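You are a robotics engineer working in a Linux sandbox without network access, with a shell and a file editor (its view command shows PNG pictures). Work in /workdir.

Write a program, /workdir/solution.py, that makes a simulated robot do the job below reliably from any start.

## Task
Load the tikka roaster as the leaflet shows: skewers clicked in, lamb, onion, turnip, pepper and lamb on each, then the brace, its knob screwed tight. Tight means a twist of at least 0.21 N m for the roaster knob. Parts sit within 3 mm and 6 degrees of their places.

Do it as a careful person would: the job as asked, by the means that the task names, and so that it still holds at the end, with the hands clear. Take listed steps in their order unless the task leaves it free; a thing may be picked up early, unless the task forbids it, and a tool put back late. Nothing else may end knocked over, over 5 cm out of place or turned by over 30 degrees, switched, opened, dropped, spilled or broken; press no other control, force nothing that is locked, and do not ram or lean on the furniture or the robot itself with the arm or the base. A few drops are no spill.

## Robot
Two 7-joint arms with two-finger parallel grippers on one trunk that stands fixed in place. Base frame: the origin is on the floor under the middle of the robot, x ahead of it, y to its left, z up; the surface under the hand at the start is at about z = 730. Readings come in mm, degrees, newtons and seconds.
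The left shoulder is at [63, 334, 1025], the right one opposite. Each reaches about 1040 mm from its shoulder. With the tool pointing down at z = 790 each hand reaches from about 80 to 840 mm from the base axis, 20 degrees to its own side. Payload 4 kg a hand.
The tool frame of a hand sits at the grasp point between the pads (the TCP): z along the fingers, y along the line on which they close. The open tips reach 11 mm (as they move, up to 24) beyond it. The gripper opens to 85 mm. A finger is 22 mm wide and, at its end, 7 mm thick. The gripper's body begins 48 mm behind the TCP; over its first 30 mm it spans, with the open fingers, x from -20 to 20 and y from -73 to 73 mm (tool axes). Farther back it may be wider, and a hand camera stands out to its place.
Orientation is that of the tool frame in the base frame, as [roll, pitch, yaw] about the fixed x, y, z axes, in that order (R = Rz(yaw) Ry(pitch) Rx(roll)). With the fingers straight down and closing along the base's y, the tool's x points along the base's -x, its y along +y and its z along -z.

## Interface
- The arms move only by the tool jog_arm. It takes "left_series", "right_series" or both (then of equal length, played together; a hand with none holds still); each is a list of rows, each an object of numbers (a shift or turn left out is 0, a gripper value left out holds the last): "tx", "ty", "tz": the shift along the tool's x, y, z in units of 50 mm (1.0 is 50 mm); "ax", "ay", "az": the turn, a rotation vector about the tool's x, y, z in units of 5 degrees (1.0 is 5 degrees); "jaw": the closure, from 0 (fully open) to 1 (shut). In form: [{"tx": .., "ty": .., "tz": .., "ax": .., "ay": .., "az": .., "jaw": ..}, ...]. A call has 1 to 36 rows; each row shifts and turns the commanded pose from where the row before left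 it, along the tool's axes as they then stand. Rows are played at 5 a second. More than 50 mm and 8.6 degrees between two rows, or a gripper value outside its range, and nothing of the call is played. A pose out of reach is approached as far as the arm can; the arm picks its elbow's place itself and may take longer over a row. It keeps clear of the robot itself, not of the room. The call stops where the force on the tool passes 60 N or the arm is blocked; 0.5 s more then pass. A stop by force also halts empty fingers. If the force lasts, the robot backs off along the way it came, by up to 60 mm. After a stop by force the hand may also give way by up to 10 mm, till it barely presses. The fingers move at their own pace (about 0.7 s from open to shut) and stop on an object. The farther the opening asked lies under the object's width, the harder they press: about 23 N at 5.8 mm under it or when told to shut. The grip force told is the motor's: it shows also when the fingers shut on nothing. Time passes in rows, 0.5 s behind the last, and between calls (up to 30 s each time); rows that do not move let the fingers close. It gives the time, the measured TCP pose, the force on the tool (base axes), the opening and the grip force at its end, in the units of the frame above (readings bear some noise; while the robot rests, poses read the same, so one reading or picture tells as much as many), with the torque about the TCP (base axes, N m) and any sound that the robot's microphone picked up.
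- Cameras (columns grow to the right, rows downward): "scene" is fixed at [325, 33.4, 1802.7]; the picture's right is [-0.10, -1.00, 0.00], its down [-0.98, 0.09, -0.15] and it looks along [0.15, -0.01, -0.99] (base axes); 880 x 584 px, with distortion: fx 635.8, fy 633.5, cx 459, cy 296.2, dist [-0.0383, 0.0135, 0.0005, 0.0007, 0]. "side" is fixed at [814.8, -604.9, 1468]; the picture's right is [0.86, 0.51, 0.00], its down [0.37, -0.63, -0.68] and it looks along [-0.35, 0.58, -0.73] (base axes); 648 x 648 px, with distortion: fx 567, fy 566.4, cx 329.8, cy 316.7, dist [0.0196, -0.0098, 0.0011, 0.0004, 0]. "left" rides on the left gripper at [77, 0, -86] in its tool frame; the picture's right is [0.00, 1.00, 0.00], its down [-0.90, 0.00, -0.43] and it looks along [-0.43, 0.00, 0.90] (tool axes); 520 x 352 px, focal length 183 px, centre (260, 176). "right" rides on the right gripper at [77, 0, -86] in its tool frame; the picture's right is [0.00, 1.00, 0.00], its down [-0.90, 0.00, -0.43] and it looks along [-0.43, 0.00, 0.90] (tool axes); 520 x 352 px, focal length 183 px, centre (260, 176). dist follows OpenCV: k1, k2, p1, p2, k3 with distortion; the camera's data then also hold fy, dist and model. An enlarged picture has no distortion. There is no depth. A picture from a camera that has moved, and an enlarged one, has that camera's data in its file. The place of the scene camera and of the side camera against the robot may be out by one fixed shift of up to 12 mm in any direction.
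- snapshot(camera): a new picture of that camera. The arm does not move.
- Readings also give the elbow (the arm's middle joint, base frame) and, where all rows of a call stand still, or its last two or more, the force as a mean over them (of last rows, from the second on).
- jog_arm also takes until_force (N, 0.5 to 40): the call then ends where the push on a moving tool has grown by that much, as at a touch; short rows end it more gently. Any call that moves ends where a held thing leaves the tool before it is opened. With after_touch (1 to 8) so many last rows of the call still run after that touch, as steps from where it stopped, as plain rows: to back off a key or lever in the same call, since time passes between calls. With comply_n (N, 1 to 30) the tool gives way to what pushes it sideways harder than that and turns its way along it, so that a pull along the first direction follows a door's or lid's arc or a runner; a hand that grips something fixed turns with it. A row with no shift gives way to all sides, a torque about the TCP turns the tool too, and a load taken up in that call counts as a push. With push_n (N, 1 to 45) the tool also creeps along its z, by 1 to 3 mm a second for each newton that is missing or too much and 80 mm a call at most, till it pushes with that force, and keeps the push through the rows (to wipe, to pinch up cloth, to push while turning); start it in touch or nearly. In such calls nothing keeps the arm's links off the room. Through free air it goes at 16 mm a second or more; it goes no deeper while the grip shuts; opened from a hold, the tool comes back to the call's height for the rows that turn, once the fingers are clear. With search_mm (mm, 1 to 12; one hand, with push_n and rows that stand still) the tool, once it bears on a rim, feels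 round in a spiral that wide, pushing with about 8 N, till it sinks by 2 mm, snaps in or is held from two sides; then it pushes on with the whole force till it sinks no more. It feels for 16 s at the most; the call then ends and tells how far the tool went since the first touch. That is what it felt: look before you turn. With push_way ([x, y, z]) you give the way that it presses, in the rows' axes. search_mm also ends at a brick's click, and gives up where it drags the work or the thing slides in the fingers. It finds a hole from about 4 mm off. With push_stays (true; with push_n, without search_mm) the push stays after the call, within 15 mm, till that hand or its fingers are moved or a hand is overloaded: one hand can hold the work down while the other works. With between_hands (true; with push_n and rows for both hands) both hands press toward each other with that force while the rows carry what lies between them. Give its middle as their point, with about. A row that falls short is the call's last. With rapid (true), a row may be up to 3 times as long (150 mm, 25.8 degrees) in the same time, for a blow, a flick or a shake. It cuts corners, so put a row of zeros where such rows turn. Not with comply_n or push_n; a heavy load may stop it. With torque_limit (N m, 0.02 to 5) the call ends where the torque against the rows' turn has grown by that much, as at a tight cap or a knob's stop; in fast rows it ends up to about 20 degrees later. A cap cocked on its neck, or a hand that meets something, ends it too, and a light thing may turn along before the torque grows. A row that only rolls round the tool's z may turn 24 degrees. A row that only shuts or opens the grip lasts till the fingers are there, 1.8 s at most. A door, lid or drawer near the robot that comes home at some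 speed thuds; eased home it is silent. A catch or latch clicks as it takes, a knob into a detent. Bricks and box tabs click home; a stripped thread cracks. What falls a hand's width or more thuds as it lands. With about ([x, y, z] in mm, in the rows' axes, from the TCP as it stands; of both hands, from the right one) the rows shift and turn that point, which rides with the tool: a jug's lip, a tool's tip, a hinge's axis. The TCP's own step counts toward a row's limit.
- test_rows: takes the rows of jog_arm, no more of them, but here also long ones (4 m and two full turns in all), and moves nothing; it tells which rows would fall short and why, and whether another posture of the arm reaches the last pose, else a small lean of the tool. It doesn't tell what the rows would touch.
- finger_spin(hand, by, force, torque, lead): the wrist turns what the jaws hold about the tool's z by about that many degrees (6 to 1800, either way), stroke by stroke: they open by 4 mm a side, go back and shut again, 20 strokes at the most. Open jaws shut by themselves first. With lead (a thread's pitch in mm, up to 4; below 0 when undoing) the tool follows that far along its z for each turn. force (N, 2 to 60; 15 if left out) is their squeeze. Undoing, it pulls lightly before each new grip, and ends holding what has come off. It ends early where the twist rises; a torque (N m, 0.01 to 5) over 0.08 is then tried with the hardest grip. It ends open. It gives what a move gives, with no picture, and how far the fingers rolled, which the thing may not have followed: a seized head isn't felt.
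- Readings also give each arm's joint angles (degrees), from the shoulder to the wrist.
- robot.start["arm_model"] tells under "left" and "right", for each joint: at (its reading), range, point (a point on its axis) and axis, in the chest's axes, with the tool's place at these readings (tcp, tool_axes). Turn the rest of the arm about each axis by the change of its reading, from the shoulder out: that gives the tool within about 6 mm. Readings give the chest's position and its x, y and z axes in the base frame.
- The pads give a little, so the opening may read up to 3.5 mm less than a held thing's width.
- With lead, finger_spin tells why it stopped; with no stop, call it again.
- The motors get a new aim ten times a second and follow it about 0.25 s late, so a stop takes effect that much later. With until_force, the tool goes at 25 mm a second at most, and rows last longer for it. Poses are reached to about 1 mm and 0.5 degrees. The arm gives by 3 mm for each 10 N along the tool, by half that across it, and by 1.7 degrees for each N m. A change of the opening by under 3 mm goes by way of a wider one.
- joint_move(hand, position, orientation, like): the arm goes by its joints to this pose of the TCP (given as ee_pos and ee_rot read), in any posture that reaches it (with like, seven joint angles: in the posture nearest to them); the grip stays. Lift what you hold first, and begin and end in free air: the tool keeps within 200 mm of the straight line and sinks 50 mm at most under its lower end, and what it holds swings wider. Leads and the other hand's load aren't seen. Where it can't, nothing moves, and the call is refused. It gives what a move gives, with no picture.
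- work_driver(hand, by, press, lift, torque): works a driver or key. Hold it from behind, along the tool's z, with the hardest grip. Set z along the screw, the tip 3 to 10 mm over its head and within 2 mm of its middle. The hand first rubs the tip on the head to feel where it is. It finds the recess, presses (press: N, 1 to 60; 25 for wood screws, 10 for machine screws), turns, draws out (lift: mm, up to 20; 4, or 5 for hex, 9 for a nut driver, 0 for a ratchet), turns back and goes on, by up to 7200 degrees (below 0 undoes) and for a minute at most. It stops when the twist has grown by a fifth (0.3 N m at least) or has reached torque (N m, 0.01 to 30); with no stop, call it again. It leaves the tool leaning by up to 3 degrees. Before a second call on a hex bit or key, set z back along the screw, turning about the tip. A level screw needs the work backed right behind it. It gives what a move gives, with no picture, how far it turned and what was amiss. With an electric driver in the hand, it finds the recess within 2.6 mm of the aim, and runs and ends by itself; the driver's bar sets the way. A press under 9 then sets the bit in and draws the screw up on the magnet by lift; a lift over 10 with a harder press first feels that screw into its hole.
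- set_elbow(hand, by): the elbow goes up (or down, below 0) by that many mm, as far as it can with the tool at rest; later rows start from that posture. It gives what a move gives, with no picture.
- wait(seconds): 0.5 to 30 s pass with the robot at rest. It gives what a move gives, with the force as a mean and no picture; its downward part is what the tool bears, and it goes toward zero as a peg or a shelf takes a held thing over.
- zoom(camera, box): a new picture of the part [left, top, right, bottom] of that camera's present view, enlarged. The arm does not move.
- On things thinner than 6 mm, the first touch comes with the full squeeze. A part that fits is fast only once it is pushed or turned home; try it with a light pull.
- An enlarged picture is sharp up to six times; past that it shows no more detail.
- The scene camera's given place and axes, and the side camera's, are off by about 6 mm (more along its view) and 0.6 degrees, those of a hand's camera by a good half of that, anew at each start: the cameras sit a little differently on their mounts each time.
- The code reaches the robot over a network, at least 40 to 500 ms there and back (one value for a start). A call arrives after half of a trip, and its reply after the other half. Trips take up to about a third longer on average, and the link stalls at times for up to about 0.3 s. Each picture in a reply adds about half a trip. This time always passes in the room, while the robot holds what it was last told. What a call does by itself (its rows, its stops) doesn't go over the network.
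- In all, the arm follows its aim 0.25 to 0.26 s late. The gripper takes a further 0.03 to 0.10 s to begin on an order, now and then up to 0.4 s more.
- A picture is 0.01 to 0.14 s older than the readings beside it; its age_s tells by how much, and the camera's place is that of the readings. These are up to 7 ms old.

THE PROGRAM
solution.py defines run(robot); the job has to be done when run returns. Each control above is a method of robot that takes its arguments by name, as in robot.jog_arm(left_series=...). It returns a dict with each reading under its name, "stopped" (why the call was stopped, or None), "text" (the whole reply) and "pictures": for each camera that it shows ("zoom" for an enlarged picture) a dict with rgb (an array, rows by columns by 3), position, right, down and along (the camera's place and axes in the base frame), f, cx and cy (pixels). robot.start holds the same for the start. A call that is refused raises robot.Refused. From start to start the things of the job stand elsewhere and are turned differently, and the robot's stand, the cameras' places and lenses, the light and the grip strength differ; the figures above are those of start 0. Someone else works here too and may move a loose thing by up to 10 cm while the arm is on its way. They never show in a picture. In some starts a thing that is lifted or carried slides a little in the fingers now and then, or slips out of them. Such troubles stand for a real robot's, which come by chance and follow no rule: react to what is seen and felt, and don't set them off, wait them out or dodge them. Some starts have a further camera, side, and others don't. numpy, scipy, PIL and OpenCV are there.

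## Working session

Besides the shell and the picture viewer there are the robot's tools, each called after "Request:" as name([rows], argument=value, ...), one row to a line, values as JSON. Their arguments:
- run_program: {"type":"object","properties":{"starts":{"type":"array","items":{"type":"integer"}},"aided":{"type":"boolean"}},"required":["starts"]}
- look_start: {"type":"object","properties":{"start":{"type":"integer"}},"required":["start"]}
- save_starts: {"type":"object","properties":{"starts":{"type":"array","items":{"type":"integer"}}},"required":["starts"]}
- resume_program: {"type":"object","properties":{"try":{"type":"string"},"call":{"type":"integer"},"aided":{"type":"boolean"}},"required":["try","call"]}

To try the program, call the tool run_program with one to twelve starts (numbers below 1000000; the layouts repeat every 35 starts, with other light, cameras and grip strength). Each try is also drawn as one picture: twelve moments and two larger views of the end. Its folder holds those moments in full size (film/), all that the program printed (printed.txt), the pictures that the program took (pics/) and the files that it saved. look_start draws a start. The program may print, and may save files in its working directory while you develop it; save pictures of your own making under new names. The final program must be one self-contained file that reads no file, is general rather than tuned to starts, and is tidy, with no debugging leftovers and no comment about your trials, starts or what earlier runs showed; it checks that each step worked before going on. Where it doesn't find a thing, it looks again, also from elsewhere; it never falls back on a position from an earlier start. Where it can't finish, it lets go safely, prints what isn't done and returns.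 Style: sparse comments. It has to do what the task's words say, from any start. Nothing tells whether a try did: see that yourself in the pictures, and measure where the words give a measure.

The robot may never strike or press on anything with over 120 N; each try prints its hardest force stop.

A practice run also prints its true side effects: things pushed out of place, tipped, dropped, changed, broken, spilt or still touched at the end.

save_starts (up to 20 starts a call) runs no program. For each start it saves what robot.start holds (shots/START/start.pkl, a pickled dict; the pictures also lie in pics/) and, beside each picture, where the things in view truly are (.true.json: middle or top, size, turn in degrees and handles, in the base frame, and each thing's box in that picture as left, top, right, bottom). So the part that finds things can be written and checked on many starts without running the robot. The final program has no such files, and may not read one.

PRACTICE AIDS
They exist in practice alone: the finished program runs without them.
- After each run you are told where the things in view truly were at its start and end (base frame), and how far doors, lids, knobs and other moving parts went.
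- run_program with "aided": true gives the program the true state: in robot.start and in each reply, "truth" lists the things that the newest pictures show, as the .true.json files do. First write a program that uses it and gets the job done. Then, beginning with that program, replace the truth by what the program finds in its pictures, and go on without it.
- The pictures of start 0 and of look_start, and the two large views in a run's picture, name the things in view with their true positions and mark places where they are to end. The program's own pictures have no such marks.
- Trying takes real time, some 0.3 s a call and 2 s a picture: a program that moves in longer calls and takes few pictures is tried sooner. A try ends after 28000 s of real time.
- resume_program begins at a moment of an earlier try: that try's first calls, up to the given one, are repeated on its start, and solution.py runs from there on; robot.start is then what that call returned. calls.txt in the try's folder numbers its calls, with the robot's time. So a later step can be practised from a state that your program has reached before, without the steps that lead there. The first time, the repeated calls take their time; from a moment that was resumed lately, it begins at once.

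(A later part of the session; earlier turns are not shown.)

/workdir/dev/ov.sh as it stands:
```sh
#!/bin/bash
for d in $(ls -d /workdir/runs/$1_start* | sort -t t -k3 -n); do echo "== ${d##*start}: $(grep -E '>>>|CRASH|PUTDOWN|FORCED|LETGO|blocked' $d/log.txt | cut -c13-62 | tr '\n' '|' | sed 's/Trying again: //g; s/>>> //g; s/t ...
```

Request:
run_program(starts=[1023,2,5,9,11,14,17,20,23,26,29,32], aided=true)

```text
start 1023: the program ran to its end; ended at 700 s after 321 calls; force stops 0; side effects: none; picture: runs/033_start1023/film.png
truly, at the start (base frame, mm): roaster base middle [570.0, 88.0, 815.0], turned -89.0 degrees; pierced lamb piece middle [653.0, 244.0, 743.0], turned 61.0 degrees; pierced lamb piece middle [494.0, 430.0, 752.0], turned -58.0 degrees; pierced lamb piece middle [496.0, 307.0, 752.0], turned 154.0 degrees; pierced onion piece middle [845.0, -267.0, 738.0], turned -19.0 degrees; pierced onion piece middle [626.0, -222.0, 747.0], turned -106.0 degrees; pierced onion piece middle [508.0, -106.0, 747.0], turned 174.0 degrees; pierced turnip piece middle [748.0, -273.0, 740.0], turned 85.0 degrees; pierced turnip piece middle [707.0, 44.0, 740.0], turned 20.0 degrees; pierced turnip piece middle [528.0, -263.0, 749.0], turned -86.0 degrees; pierced pepper piece middle [410.0, -67.0, 737.0], turned 99.0 degrees; pierced pepper piece middle [429.0, 9.0, 737.0], turned -50.0 degrees; pierced pepper piece middle [416.0, -145.0, 737.0], turned 170.0 degrees; pierced lamb piece middle [409.0, 175.0, 743.0], turned -117.0 degrees; pierced lamb piece middle [707.0, 433.0, 743.0], turned 165.0 degrees; pierced lamb piece middle [333.0, 185.0, 743.0], turned 160.0 degrees
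truly, at the end (base frame, mm): roaster base middle [570.0, 88.0, 815.0], turned -89.0 degrees; pierced lamb piece middle [653.0, 244.0, 743.0], turned 61.0 degrees; pierced lamb piece middle [494.0, 430.0, 752.0], turned -58.0 degrees; pierced lamb piece middle [496.0, 307.0, 752.0], turned 154.0 degrees; pierced onion piece middle [845.0, -267.0, 738.0], turned -19.0 degrees; pierced onion piece middle [626.0, -222.0, 747.0], turned -106.0 degrees; pierced onion piece middle [508.0, -106.0, 747.0], turned 174.0 degrees; pierced turnip piece middle [748.0, -273.0, 740.0], turned 85.0 degrees; pierced turnip piece middle [707.0, 44.0, 740.0], turned 20.0 degrees; pierced turnip piece middle [528.0, -263.0, 749.0], turned -86.0 degrees; pierced pepper piece middle [410.0, -67.0, 737.0], turned 99.0 degrees; pierced pepper piece middle [431.0, 10.0, 737.0], turned -49.0 degrees; pierced pepper piece middle [416.0, -145.0, 737.0], turned 170.0 degrees; pierced lamb piece middle [409.0, 175.0, 743.0], turned -117.0 degrees; pierced lamb piece middle [707.0, 433.0, 743.0], turned 165.0 degrees; pierced lamb piece middle [333.0, 185.0, 743.0], turned 160.0 degrees

start 2: the program ran to its end; ended at 634 s after 274 calls; force stops 0; side effects: none; picture: runs/033_start2/film.png
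truly, at the start (base frame, mm): roaster base middle [570.0, 130.0, 815.0], turned -90.0 degrees; pierced lamb piece middle [508.0, 361.0, 752.0], turned 12.0 degrees; pierced lamb piece middle [341.0, 316.0, 743.0], turned -135.0 degrees; pierced lamb piece middle [709.0, 482.0, 743.0], turned 148.0 degrees; pierced onion piece middle [716.0, 99.0, 738.0], turned 45.0 degrees; pierced onion piece middle [620.0, -244.0, 738.0], turned 40.0 degrees; pierced onion piece middle [515.0, -76.0, 747.0], turned 74.0 degrees; pierced turnip piece middle [675.0, -116.0, 747.0], turned 49.0 degrees; pierced turnip piece middle [721.0, 8.0, 740.0], turned -154.0 degrees; pierced turnip piece middle [538.0, -246.0, 740.0], turned 85.0 degrees; pierced pepper piece middle [351.0, 19.0, 737.0], turned 174.0 degrees; pierced pepper piece middle [404.0, 148.0, 737.0], turned -159.0 degrees; pierced pepper piece middle [386.0, -245.0, 737.0], turned 52.0 degrees; pierced lamb piece middle [529.0, 279.0, 752.0], turned 72.0 degrees; pierced lamb piece middle [423.0, 388.0, 743.0], turned 66.0 degrees; pierced lamb piece middle [602.0, 340.0, 752.0], turned -115.0 degrees
truly, at the end (base frame, mm): roaster base middle [570.0, 130.0, 815.0], turned -90.0 degrees; pierced lamb piece middle [508.0, 361.0, 752.0], turned 12.0 degrees; pierced lamb piece middle [341.0, 316.0, 743.0], turned -135.0 degrees; pierced lamb piece middle [709.0, 482.0, 743.0], turned 148.0 degrees; pierced onion piece middle [716.0, 99.0, 738.0], turned 45.0 degrees; pierced onion piece middle [620.0, -244.0, 738.0], turned 40.0 degrees; pierced onion piece middle [515.0, -76.0, 747.0], turned 74.0 degrees; pierced turnip piece middle [675.0, -116.0, 747.0], turned 49.0 degrees; pierced turnip piece middle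 [721.0, 8.0, 740.0], turned -154.0 degrees; pierced turnip piece middle [538.0, -246.0, 740.0], turned 85.0 degrees; pierced pepper piece middle [351.0, 19.0, 737.0], turned 174.0 degrees; pierced pepper piece middle [404.0, 148.0, 737.0], turned -159.0 degrees; pierced pepper piece middle [386.0, -245.0, 737.0], turned 52.0 degrees; pierced lamb piece middle [529.0, 279.0, 752.0], turned 72.0 degrees; pierced lamb piece middle [423.0, 388.0, 743.0], turned 66.0 degrees; pierced lamb piece middle [602.0, 340.0, 752.0], turned -115.0 degrees

start 5: the program ran to its end; ended at 486 s after 216 calls; force stops 0; side effects: none; picture: runs/033_start5/film.png
truly, at the start (base frame, mm): roaster base middle [570.0, 80.0, 815.0], turned -90.0 degrees; pierced lamb piece middle [458.0, 420.0, 747.0], turned -24.0 degrees; pierced lamb piece middle [367.0, 301.0, 743.0], turned 89.0 degrees; pierced lamb piece middle [349.0, 96.0, 743.0], turned -120.0 degrees; pierced onion piece middle [538.0, -235.0, 747.0], turned -78.0 degrees; pierced onion piece middle [582.0, -102.0, 747.0], turned -66.0 degrees; pierced onion piece middle [661.0, -235.0, 747.0], turned -160.0 degrees; pierced turnip piece middle [707.0, -45.0, 740.0], turned 92.0 degrees; pierced turnip piece middle [698.0, 91.0, 740.0], turned -86.0 degrees; pierced turnip piece middle [691.0, -143.0, 745.0], turned -81.0 degrees; pierced pepper piece middle [404.0, -108.0, 737.0], turned -91.0 degrees; pierced pepper piece middle [759.0, -282.0, 737.0], turned 140.0 degrees; pierced pepper piece middle [497.0, -87.0, 746.0], turned -11.0 degrees; pierced lamb piece middle [580.0, 236.0, 752.0], turned -156.0 degrees; pierced lamb piece middle [379.0, -20.0, 743.0], turned -27.0 degrees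; pierced lamb piece middle [432.0, 295.0, 743.0], turned 8.0 degrees
truly, at the end (base frame, mm): roaster base middle [570.0, 80.0, 815.0], turned -90.0 degrees; pierced lamb piece middle [458.0, 420.0, 747.0], turned -24.0 degrees; pierced lamb piece middle [367.0, 301.0, 743.0], turned 89.0 degrees; pierced lamb piece middle [349.0, 96.0, 743.0], turned -120.0 degrees; pierced onion piece middle [538.0, -235.0, 747.0], turned -78.0 degrees; pierced onion piece middle [582.0, -102.0, 747.0], turned -66.0 degrees; pierced onion piece middle [661.0, -235.0, 747.0], turned -160.0 degrees; pierced turnip piece middle [707.0, -45.0, 740.0], turned 92.0 degrees; pierced turnip piece middle [698.0, 87.0, 740.0], turned -83.0 degrees; pierced turnip piece middle [691.0, -143.0, 745.0], turned -81.0 degrees; pierced pepper piece middle [404.0, -108.0, 737.0], turned -91.0 degrees; pierced pepper piece middle [759.0, -282.0, 737.0], turned 140.0 degrees; pierced pepper piece middle [497.0, -87.0, 746.0], turned -11.0 degrees; pierced lamb piece middle [580.0, 236.0, 752.0], turned -156.0 degrees; pierced lamb piece middle [379.0, -20.0, 743.0], turned -27.0 degrees; pierced lamb piece middle [432.0, 295.0, 743.0], turned 8.0 degrees

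start 9: the program ran to its end; ended at 507 s after 219 calls; force stops 0; side effects: none; picture: runs/033_start9/film.png
truly, at the start (base frame, mm): roaster base middle [565.0, 86.0, 815.0], turned 3.0 degrees; pierced lamb piece middle [721.0, 30.0, 743.0], turned -178.0 degrees; pierced lamb piece middle [538.0, 248.0, 752.0], turned -129.0 degrees; pierced lamb piece middle [711.0, 432.0, 743.0], turned 81.0 degrees; pierced onion piece middle [602.0, -289.0, 738.0], turned -102.0 degrees; pierced onion piece middle [867.0, -275.0, 738.0], turned 107.0 degrees; pierced onion piece middle [393.0, -90.0, 738.0], turned -108.0 degrees; pierced turnip piece middle [687.0, -270.0, 745.0], turned -108.0 degrees; pierced turnip piece middle [725.0, 135.0, 740.0], turned -130.0 degrees; pierced turnip piece middle [328.0, 70.0, 740.0], turned 129.0 degrees; pierced pepper piece middle [497.0, -223.0, 746.0], turned 176.0 degrees; pierced pepper piece middle [384.0, -302.0, 737.0], turned 61.0 degrees; pierced pepper piece middle [393.0, 44.0, 737.0], turned 33.0 degrees; pierced lamb piece middle [386.0, 287.0, 743.0], turned 37.0 degrees; pierced lamb piece middle [474.0, 205.0, 747.0], turned -12.0 degrees; pierced lamb piece middle [376.0, 178.0, 743.0], turned -29.0 degrees
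truly, at the end (base frame, mm): roaster base middle [565.0, 86.0, 815.0], turned 3.0 degrees; pierced lamb piece middle [721.0, 30.0, 743.0], turned -178.0 degrees; pierced lamb piece middle [538.0, 248.0, 752.0], turned -129.0 degrees; pierced lamb piece middle [711.0, 432.0, 743.0], turned 81.0 degrees; pierced onion piece middle [602.0, -289.0, 738.0], turned -102.0 degrees; pierced onion piece middle [867.0, -275.0, 738.0], turned 107.0 degrees; pierced onion piece middle [393.0, -90.0, 738.0], turned -108.0 degrees; pierced turnip piece middle [687.0, -270.0, 745.0], turned -108.0 degrees; pierced turnip piece middle [725.0, 135.0, 740.0], turned -130.0 degrees; pierced turnip piece middle [328.0, 70.0, 740.0], turned 129.0 degrees; pierced pepper piece middle [497.0, -223.0, 746.0], turned 176.0 degrees; pierced pepper piece middle [384.0, -302.0, 737.0], turned 61.0 degrees; pierced pepper piece middle [393.0, 44.0, 737.0], turned 33.0 degrees; pierced lamb piece middle [386.0, 287.0, 743.0], turned 37.0 degrees; pierced lamb piece middle [474.0, 205.0, 747.0], turned -12.0 degrees; pierced lamb piece middle [376.0, 178.0, 743.0], turned -29.0 degrees

start 11: the program ran to its end; ended at 694 s after 334 calls; force stops 0; side effects: none; picture: runs/033_start11/film.png
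truly, at the start (base frame, mm): roaster base middle [617.0, 89.0, 815.0], turned 177.0 degrees; pierced lamb piece middle [478.0, 456.0, 743.0], turned 87.0 degrees; pierced lamb piece middle [364.0, 331.0, 743.0], turned -35.0 degrees; pierced lamb piece middle [356.0, 202.0, 743.0], turned 156.0 degrees; pierced onion piece middle [566.0, -295.0, 738.0], turned 21.0 degrees; pierced onion piece middle [388.0, 50.0, 738.0], turned -144.0 degrees; pierced onion piece middle [608.0, -187.0, 747.0], turned 95.0 degrees; pierced turnip piece middle [650.0, -252.0, 749.0], turned -155.0 degrees; pierced turnip piece middle [471.0, -296.0, 740.0], turned -81.0 degrees; pierced turnip piece middle [597.0, -108.0, 749.0], turned 179.0 degrees; pierced pepper piece middle [402.0, -161.0, 737.0], turned -70.0 degrees; pierced pepper piece middle [497.0, -155.0, 746.0], turned -88.0 degrees; pierced pepper piece middle [358.0, -39.0, 737.0], turned -5.0 degrees; pierced lamb piece middle [471.0, -51.0, 752.0], turned 101.0 degrees; pierced lamb piece middle [486.0, 370.0, 752.0], turned 75.0 degrees; pierced lamb piece middle [538.0, 362.0, 752.0], turned -174.0 degrees
truly, at the end (base frame, mm): roaster base middle [617.0, 89.0, 815.0], turned 177.0 degrees; pierced lamb piece middle [478.0, 456.0, 743.0], turned 87.0 degrees; pierced lamb piece middle [364.0, 331.0, 743.0], turned -35.0 degrees; pierced lamb piece middle [356.0, 202.0, 743.0], turned 156.0 degrees; pierced onion piece middle [566.0, -295.0, 738.0], turned 21.0 degrees; pierced onion piece middle [388.0, 50.0, 738.0], turned -144.0 degrees; pierced onion piece middle [608.0, -187.0, 747.0], turned 95.0 degrees; pierced turnip piece middle [650.0, -252.0, 749.0], turned -155.0 degrees; pierced turnip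 piece middle [471.0, -296.0, 740.0], turned -81.0 degrees; pierced turnip piece middle [597.0, -108.0, 749.0], turned 179.0 degrees; pierced pepper piece middle [402.0, -161.0, 737.0], turned -70.0 degrees; pierced pepper piece middle [497.0, -155.0, 746.0], turned -88.0 degrees; pierced pepper piece middle [337.0, -39.0, 737.0], turned -11.0 degrees; pierced lamb piece middle [471.0, -51.0, 752.0], turned 101.0 degrees; pierced lamb piece middle [486.0, 370.0, 752.0], turned 75.0 degrees; pierced lamb piece middle [538.0, 362.0, 752.0], turned -174.0 degrees

start 14: the program ran to its end; ended at 568 s after 308 calls; force stops 0; side effects: none; picture: runs/033_start14/film.png
truly, at the start (base frame, mm): roaster base middle [587.0, 87.0, 815.0], turned -90.0 degrees; pierced lamb piece middle [363.0, 104.0, 743.0], turned 151.0 degrees; pierced lamb piece middle [494.0, 270.0, 752.0], turned 11.0 degrees; pierced lamb piece middle [608.0, 425.0, 747.0], turned 114.0 degrees; pierced onion piece middle [368.0, -17.0, 738.0], turned -24.0 degrees; pierced onion piece middle [408.0, -202.0, 738.0], turned 149.0 degrees; pierced onion piece middle [428.0, 59.0, 738.0], turned -155.0 degrees; pierced turnip piece middle [375.0, -116.0, 740.0], turned -18.0 degrees; pierced turnip piece middle [423.0, 126.0, 740.0], turned -41.0 degrees; pierced turnip piece middle [636.0, -271.0, 745.0], turned 11.0 degrees; pierced pepper piece middle [497.0, -223.0, 746.0], turned 176.0 degrees; pierced pepper piece middle [706.0, -51.0, 737.0], turned 21.0 degrees; pierced pepper piece middle [497.0, -87.0, 746.0], turned -11.0 degrees; pierced lamb piece middle [699.0, 216.0, 743.0], turned 94.0 degrees; pierced lamb piece middle [373.0, 288.0, 743.0], turned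 -20.0 degrees; pierced lamb piece middle [633.0, 367.0, 743.0], turned 177.0 degrees
truly, at the end (base frame, mm): roaster base middle [587.0, 86.0, 815.0], turned -90.0 degrees; pierced lamb piece middle [363.0, 104.0, 743.0], turned 151.0 degrees; pierced lamb piece middle [494.0, 270.0, 752.0], turned 11.0 degrees; pierced lamb piece middle [608.0, 425.0, 747.0], turned 114.0 degrees; pierced onion piece middle [368.0, -17.0, 738.0], turned -24.0 degrees; pierced onion piece middle [408.0, -202.0, 738.0], turned 149.0 degrees; pierced onion piece middle [428.0, 59.0, 738.0], turned -155.0 degrees; pierced turnip piece middle [375.0, -116.0, 740.0], turned -18.0 degrees; pierced turnip piece middle [423.0, 126.0, 740.0], turned -41.0 degrees; pierced turnip piece middle [636.0, -271.0, 745.0], turned 11.0 degrees; pierced pepper piece middle [497.0, -223.0, 746.0], turned 176.0 degrees; pierced pepper piece middle [706.0, -51.0, 737.0], turned 21.0 degrees; pierced pepper piece middle [497.0, -87.0, 746.0], turned -11.0 degrees; pierced lamb piece middle [699.0, 216.0, 743.0], turned 94.0 degrees; pierced lamb piece middle [373.0, 288.0, 743.0], turned -20.0 degrees; pierced lamb piece middle [633.0, 367.0, 743.0], turned 177.0 degrees

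start 17: the program ran to its end; ended at 407 s after 194 calls; force stops 0; side effects: none; picture: runs/033_start17/film.png
truly, at the start (base frame, mm): roaster base middle [573.0, 73.0, 815.0], turned -90.0 degrees; pierced lamb piece middle [368.0, 395.0, 743.0], turned -51.0 degrees; pierced lamb piece middle [323.0, 191.0, 743.0], turned -159.0 degrees; pierced lamb piece middle [512.0, 460.0, 743.0], turned -149.0 degrees; pierced onion piece middle [725.0, 4.0, 738.0], turned -170.0 degrees; pierced onion piece middle [486.0, -179.0, 747.0], turned -62.0 degrees; pierced onion piece middle [399.0, -28.0, 738.0], turned 137.0 degrees; pierced turnip piece middle [660.0, -157.0, 749.0], turned 47.0 degrees; pierced turnip piece middle [826.0, -294.0, 740.0], turned -34.0 degrees; pierced turnip piece middle [573.0, -289.0, 740.0], turned 71.0 degrees; pierced pepper piece middle [479.0, -301.0, 737.0], turned -123.0 degrees; pierced pepper piece middle [315.0, -140.0, 737.0], turned 21.0 degrees; pierced pepper piece middle [373.0, 57.0, 737.0], turned 109.0 degrees; pierced lamb piece middle [629.0, 435.0, 743.0], turned 155.0 degrees; pierced lamb piece middle [415.0, 141.0, 743.0], turned 102.0 degrees; pierced lamb piece middle [562.0, 259.0, 752.0], turned -93.0 degrees
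truly, at the end (base frame, mm): roaster base middle [573.0, 73.0, 815.0], turned -90.0 degrees; pierced lamb piece middle [368.0, 395.0, 743.0], turned -51.0 degrees; pierced lamb piece middle [323.0, 191.0, 743.0], turned -159.0 degrees; pierced lamb piece middle [512.0, 460.0, 743.0], turned -149.0 degrees; pierced onion piece middle [725.0, 4.0, 738.0], turned -170.0 degrees; pierced onion piece middle [486.0, -179.0, 747.0], turned -62.0 degrees; pierced onion piece middle [399.0, -28.0, 738.0], turned 137.0 degrees; pierced turnip piece middle [660.0, -157.0, 749.0], turned 47.0 degrees; pierced turnip piece middle [826.0, -294.0, 740.0], turned -34.0 degrees; pierced turnip piece middle [573.0, -289.0, 740.0], turned 71.0 degrees; pierced pepper piece middle [479.0, -301.0, 737.0], turned -123.0 degrees; pierced pepper piece middle [315.0, -140.0, 737.0], turned 21.0 degrees; pierced pepper piece middle [373.0, 57.0, 737.0], turned 109.0 degrees; pierced lamb piece middle [629.0, 435.0, 743.0], turned 155.0 degrees; pierced lamb piece middle [415.0, 141.0, 743.0], turned 102.0 degrees; pierced lamb piece middle [562.0, 259.0, 752.0], turned -93.0 degrees

start 20: the program ran to its end; ended at 424 s after 197 calls; force stops 0; side effects: none; picture: runs/033_start20/film.png
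truly, at the start (base frame, mm): roaster base middle [590.0, 83.0, 815.0], turned -91.0 degrees; pierced lamb piece middle [634.0, 354.0, 743.0], turned -161.0 degrees; pierced lamb piece middle [577.0, 455.0, 743.0], turned -177.0 degrees; pierced lamb piece middle [600.0, 254.0, 752.0], turned 142.0 degrees; pierced onion piece middle [830.0, -254.0, 738.0], turned -119.0 degrees; pierced onion piece middle [491.0, -271.0, 747.0], turned -20.0 degrees; pierced onion piece middle [449.0, -123.0, 745.0], turned 85.0 degrees; pierced turnip piece middle [620.0, -280.0, 749.0], turned 163.0 degrees; pierced turnip piece middle [560.0, -202.0, 749.0], turned 160.0 degrees; pierced turnip piece middle [721.0, -267.0, 740.0], turned 8.0 degrees; pierced pepper piece middle [314.0, 48.0, 737.0], turned -138.0 degrees; pierced pepper piece middle [375.0, -121.0, 737.0], turned -151.0 degrees; pierced pepper piece middle [406.0, -3.0, 737.0], turned -103.0 degrees; pierced lamb piece middle [399.0, 67.0, 743.0], turned 42.0 degrees; pierced lamb piece middle [347.0, 207.0, 743.0], turned 144.0 degrees; pierced lamb piece middle [566.0, 360.0, 752.0], turned 64.0 degrees
truly, at the end (base frame, mm): roaster base middle [590.0, 83.0, 815.0], turned -91.0 degrees; pierced lamb piece middle [634.0, 354.0, 743.0], turned -161.0 degrees; pierced lamb piece middle [577.0, 455.0, 743.0], turned -177.0 degrees; pierced lamb piece middle [600.0, 254.0, 752.0], turned 142.0 degrees; pierced onion piece middle [830.0, -254.0, 738.0], turned -119.0 degrees; pierced onion piece middle [491.0, -271.0, 747.0], turned -20.0 degrees; pierced onion piece middle [449.0, -123.0, 745.0], turned 85.0 degrees; pierced turnip piece middle [620.0, -280.0, 749.0], turned 163.0 degrees; pierced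 turnip piece middle [560.0, -202.0, 749.0], turned 160.0 degrees; pierced turnip piece middle [721.0, -267.0, 740.0], turned 8.0 degrees; pierced pepper piece middle [314.0, 48.0, 737.0], turned -138.0 degrees; pierced pepper piece middle [375.0, -121.0, 737.0], turned -151.0 degrees; pierced pepper piece middle [406.0, -3.0, 737.0], turned -103.0 degrees; pierced lamb piece middle [399.0, 67.0, 743.0], turned 42.0 degrees; pierced lamb piece middle [347.0, 207.0, 743.0], turned 144.0 degrees; pierced lamb piece middle [566.0, 360.0, 752.0], turned 64.0 degrees

start 23: the program ran to its end; ended at 1622 s after 585 calls; force stops 0; side effects: pressed on wallx+ with the arm or base; picture: runs/033_start23/film.png
truly, at the start (base frame, mm): roaster base middle [570.0, 75.0, 815.0], turned -93.0 degrees; pierced lamb piece middle [396.0, 334.0, 743.0], turned -89.0 degrees; pierced lamb piece middle [550.0, 361.0, 752.0], turned -178.0 degrees; pierced lamb piece middle [872.0, 295.0, 743.0], turned -43.0 degrees; pierced onion piece middle [769.0, -260.0, 738.0], turned 73.0 degrees; pierced onion piece middle [658.0, -213.0, 747.0], turned 65.0 degrees; pierced onion piece middle [402.0, 39.0, 738.0], turned 5.0 degrees; pierced turnip piece middle [415.0, 155.0, 740.0], turned 150.0 degrees; pierced turnip piece middle [537.0, -112.0, 749.0], turned 36.0 degrees; pierced turnip piece middle [729.0, 55.0, 740.0], turned -137.0 degrees; pierced pepper piece middle [523.0, -299.0, 737.0], turned -41.0 degrees; pierced pepper piece middle [284.0, -178.0, 737.0], turned -38.0 degrees; pierced pepper piece middle [401.0, -50.0, 737.0], turned 94.0 degrees; pierced lamb piece middle [708.0, -9.0, 743.0], turned 171.0 degrees; pierced lamb piece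 middle [640.0, 383.0, 747.0], turned -176.0 degrees; pierced lamb piece middle [386.0, 99.0, 743.0], turned -76.0 degrees
truly, at the end (base frame, mm): roaster base middle [570.0, 75.0, 815.0], turned -93.0 degrees; pierced lamb piece middle [396.0, 334.0, 743.0], turned -89.0 degrees; pierced lamb piece middle [550.0, 361.0, 752.0], turned -178.0 degrees; pierced lamb piece middle [872.0, 295.0, 743.0], turned -43.0 degrees; pierced onion piece middle [769.0, -260.0, 738.0], turned 73.0 degrees; pierced onion piece middle [658.0, -213.0, 747.0], turned 65.0 degrees; pierced onion piece middle [402.0, 39.0, 738.0], turned 5.0 degrees; pierced turnip piece middle [415.0, 155.0, 740.0], turned 150.0 degrees; pierced turnip piece middle [537.0, -112.0, 749.0], turned 36.0 degrees; pierced turnip piece middle [729.0, 55.0, 740.0], turned -137.0 degrees; pierced pepper piece middle [523.0, -299.0, 737.0], turned -41.0 degrees; pierced pepper piece middle [284.0, -178.0, 737.0], turned -38.0 degrees; pierced pepper piece middle [393.0, -47.0, 737.0], turned 84.0 degrees; pierced lamb piece middle [708.0, -9.0, 743.0], turned 171.0 degrees; pierced lamb piece middle [640.0, 383.0, 747.0], turned -176.0 degrees; pierced lamb piece middle [386.0, 99.0, 743.0], turned -76.0 degrees

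start 26: the program ran to its end; ended at 457 s after 208 calls; force stops 0; side effects: none; picture: runs/033_start26/film.png
truly, at the start (base frame, mm): roaster base middle [545.0, 83.0, 815.0], turned 84.0 degrees; pierced lamb piece middle [732.0, 444.0, 743.0], turned -56.0 degrees; pierced lamb piece middle [309.0, 172.0, 743.0], turned -73.0 degrees; pierced lamb piece middle [510.0, 243.0, 752.0], turned 168.0 degrees; pierced onion piece middle [378.0, -5.0, 738.0], turned -3.0 degrees; pierced onion piece middle [711.0, 109.0, 738.0], turned 87.0 degrees; pierced onion piece middle [389.0, -85.0, 738.0], turned -44.0 degrees; pierced turnip piece middle [880.0, -254.0, 740.0], turned -108.0 degrees; pierced turnip piece middle [385.0, 60.0, 740.0], turned 24.0 degrees; pierced turnip piece middle [705.0, -10.0, 740.0], turned 15.0 degrees; pierced pepper piece middle [497.0, -223.0, 746.0], turned 176.0 degrees; pierced pepper piece middle [555.0, -297.0, 737.0], turned 69.0 degrees; pierced pepper piece middle [407.0, -163.0, 737.0], turned -76.0 degrees; pierced lamb piece middle [573.0, 443.0, 743.0], turned -177.0 degrees; pierced lamb piece middle [577.0, 300.0, 752.0], turned 83.0 degrees; pierced lamb piece middle [331.0, 305.0, 743.0], turned -46.0 degrees
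truly, at the end (base frame, mm): roaster base middle [545.0, 83.0, 815.0], turned 84.0 degrees; pierced lamb piece middle [732.0, 444.0, 743.0], turned -56.0 degrees; pierced lamb piece middle [309.0, 172.0, 743.0], turned -73.0 degrees; pierced lamb piece middle [510.0, 243.0, 752.0], turned 168.0 degrees; pierced onion piece middle [378.0, -5.0, 738.0], turned -3.0 degrees; pierced onion piece middle [711.0, 109.0, 738.0], turned 87.0 degrees; pierced onion piece middle [389.0, -85.0, 738.0], turned -44.0 degrees; pierced turnip piece middle [880.0, -254.0, 740.0], turned -108.0 degrees; pierced turnip piece middle [385.0, 60.0, 740.0], turned 24.0 degrees; pierced turnip piece middle [705.0, -10.0, 740.0], turned 15.0 degrees; pierced pepper piece middle [497.0, -223.0, 746.0], turned 176.0 degrees; pierced pepper piece middle [555.0, -297.0, 737.0], turned 69.0 degrees; pierced pepper piece middle [407.0, -163.0, 737.0], turned -76.0 degrees; pierced lamb piece middle [573.0, 443.0, 743.0], turned -177.0 degrees; pierced lamb piece middle [577.0, 300.0, 752.0], turned 83.0 degrees; pierced lamb piece middle [331.0, 305.0, 743.0], turned -46.0 degrees

start 29: the program ran to its end; ended at 838 s after 400 calls; force stops 0; side effects: none; picture: runs/033_start29/film.png
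truly, at the start (base frame, mm): roaster base middle [566.0, 75.0, 815.0], turned -89.0 degrees; pierced lamb piece middle [565.0, 357.0, 752.0], turned 11.0 degrees; pierced lamb piece middle [508.0, 293.0, 752.0], turned -166.0 degrees; pierced lamb piece middle [848.0, 331.0, 743.0], turned 155.0 degrees; pierced onion piece middle [387.0, -280.0, 738.0], turned 91.0 degrees; pierced onion piece middle [346.0, -59.0, 738.0], turned -141.0 degrees; pierced onion piece middle [709.0, 42.0, 738.0], turned -84.0 degrees; pierced turnip piece middle [516.0, -58.0, 749.0], turned -106.0 degrees; pierced turnip piece middle [422.0, -22.0, 740.0], turned 0.0 degrees; pierced turnip piece middle [412.0, -74.0, 740.0], turned 1.0 degrees; pierced pepper piece middle [755.0, -270.0, 737.0], turned 102.0 degrees; pierced pepper piece middle [558.0, -293.0, 737.0], turned -47.0 degrees; pierced pepper piece middle [359.0, 62.0, 737.0], turned -96.0 degrees; pierced lamb piece middle [416.0, 339.0, 743.0], turned 23.0 degrees; pierced lamb piece middle [722.0, 429.0, 743.0], turned 34.0 degrees; pierced lamb piece middle [363.0, 186.0, 743.0], turned 158.0 degrees
truly, at the end (base frame, mm): roaster base middle [566.0, 75.0, 815.0], turned -89.0 degrees; pierced lamb piece middle [565.0, 357.0, 752.0], turned 11.0 degrees; pierced lamb piece middle [508.0, 293.0, 752.0], turned -166.0 degrees; pierced lamb piece middle [848.0, 331.0, 743.0], turned 155.0 degrees; pierced onion piece middle [387.0, -280.0, 738.0], turned 91.0 degrees; pierced onion piece middle [346.0, -59.0, 738.0], turned -141.0 degrees; pierced onion piece middle [709.0, 42.0, 738.0], turned -84.0 degrees; pierced turnip piece middle [516.0, -58.0, 749.0], turned -106.0 degrees; pierced turnip piece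 middle [422.0, -22.0, 740.0], turned 0.0 degrees; pierced turnip piece middle [412.0, -74.0, 740.0], turned 1.0 degrees; pierced pepper piece middle [755.0, -270.0, 737.0], turned 102.0 degrees; pierced pepper piece middle [558.0, -293.0, 737.0], turned -47.0 degrees; pierced pepper piece middle [359.0, 62.0, 737.0], turned -96.0 degrees; pierced lamb piece middle [416.0, 339.0, 743.0], turned 23.0 degrees; pierced lamb piece middle [722.0, 429.0, 743.0], turned 34.0 degrees; pierced lamb piece middle [362.0, 186.0, 743.0], turned 158.0 degrees

start 32: the program ran to its end; ended at 2301 s after 1041 calls; force stops 0; side effects: none; picture: runs/033_start32/film.png
truly, at the start (base frame, mm): roaster base middle [414.0, 81.0, 815.0], turned 175.0 degrees; pierced lamb piece middle [713.0, 416.0, 743.0], turned -93.0 degrees; pierced lamb piece middle [636.0, 134.0, 743.0], turned 142.0 degrees; pierced lamb piece middle [383.0, 336.0, 743.0], turned -174.0 degrees; pierced onion piece middle [488.0, -243.0, 747.0], turned -107.0 degrees; pierced onion piece middle [725.0, 10.0, 738.0], turned -173.0 degrees; pierced onion piece middle [418.0, -64.0, 738.0], turned 163.0 degrees; pierced turnip piece middle [500.0, -304.0, 740.0], turned 55.0 degrees; pierced turnip piece middle [554.0, 96.0, 740.0], turned -158.0 degrees; pierced turnip piece middle [614.0, 68.0, 740.0], turned 129.0 degrees; pierced pepper piece middle [377.0, -147.0, 737.0], turned -117.0 degrees; pierced pepper piece middle [497.0, -155.0, 746.0], turned -88.0 degrees; pierced pepper piece middle [729.0, -66.0, 737.0], turned 3.0 degrees; pierced lamb piece middle [580.0, 248.0, 752.0], turned -100.0 degrees; pierced lamb piece middle [506.0, 287.0, 752.0], turned 79.0 degrees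; pierced lamb piece middle [325.0, 387.0, 743.0], turned -82.0 degrees
truly, at the end (base frame, mm): roaster base middle [414.0, 81.0, 815.0], turned 175.0 degrees; pierced lamb piece middle [713.0, 416.0, 743.0], turned -93.0 degrees; pierced lamb piece middle [636.0, 134.0, 743.0], turned 142.0 degrees; pierced lamb piece middle [383.0, 336.0, 743.0], turned -174.0 degrees; pierced onion piece middle [488.0, -243.0, 747.0], turned -107.0 degrees; pierced onion piece middle [725.0, 10.0, 738.0], turned -173.0 degrees; pierced onion piece middle [418.0, -64.0, 738.0], turned 163.0 degrees; pierced turnip piece middle [500.0, -304.0, 740.0], turned 55.0 degrees; pierced turnip piece middle [554.0, 96.0, 740.0], turned -158.0 degrees; pierced turnip piece middle [614.0, 68.0, 740.0], turned 129.0 degrees; pierced pepper piece middle [377.0, -147.0, 737.0], turned -117.0 degrees; pierced pepper piece middle [497.0, -155.0, 746.0], turned -88.0 degrees; pierced pepper piece middle [729.0, -66.0, 737.0], turned 3.0 degrees; pierced lamb piece middle [580.0, 248.0, 752.0], turned -100.0 degrees; pierced lamb piece middle [506.0, 287.0, 752.0], turned 79.0 degrees; pierced lamb piece middle [325.0, 387.0, 743.0], turned -82.0 degrees
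```

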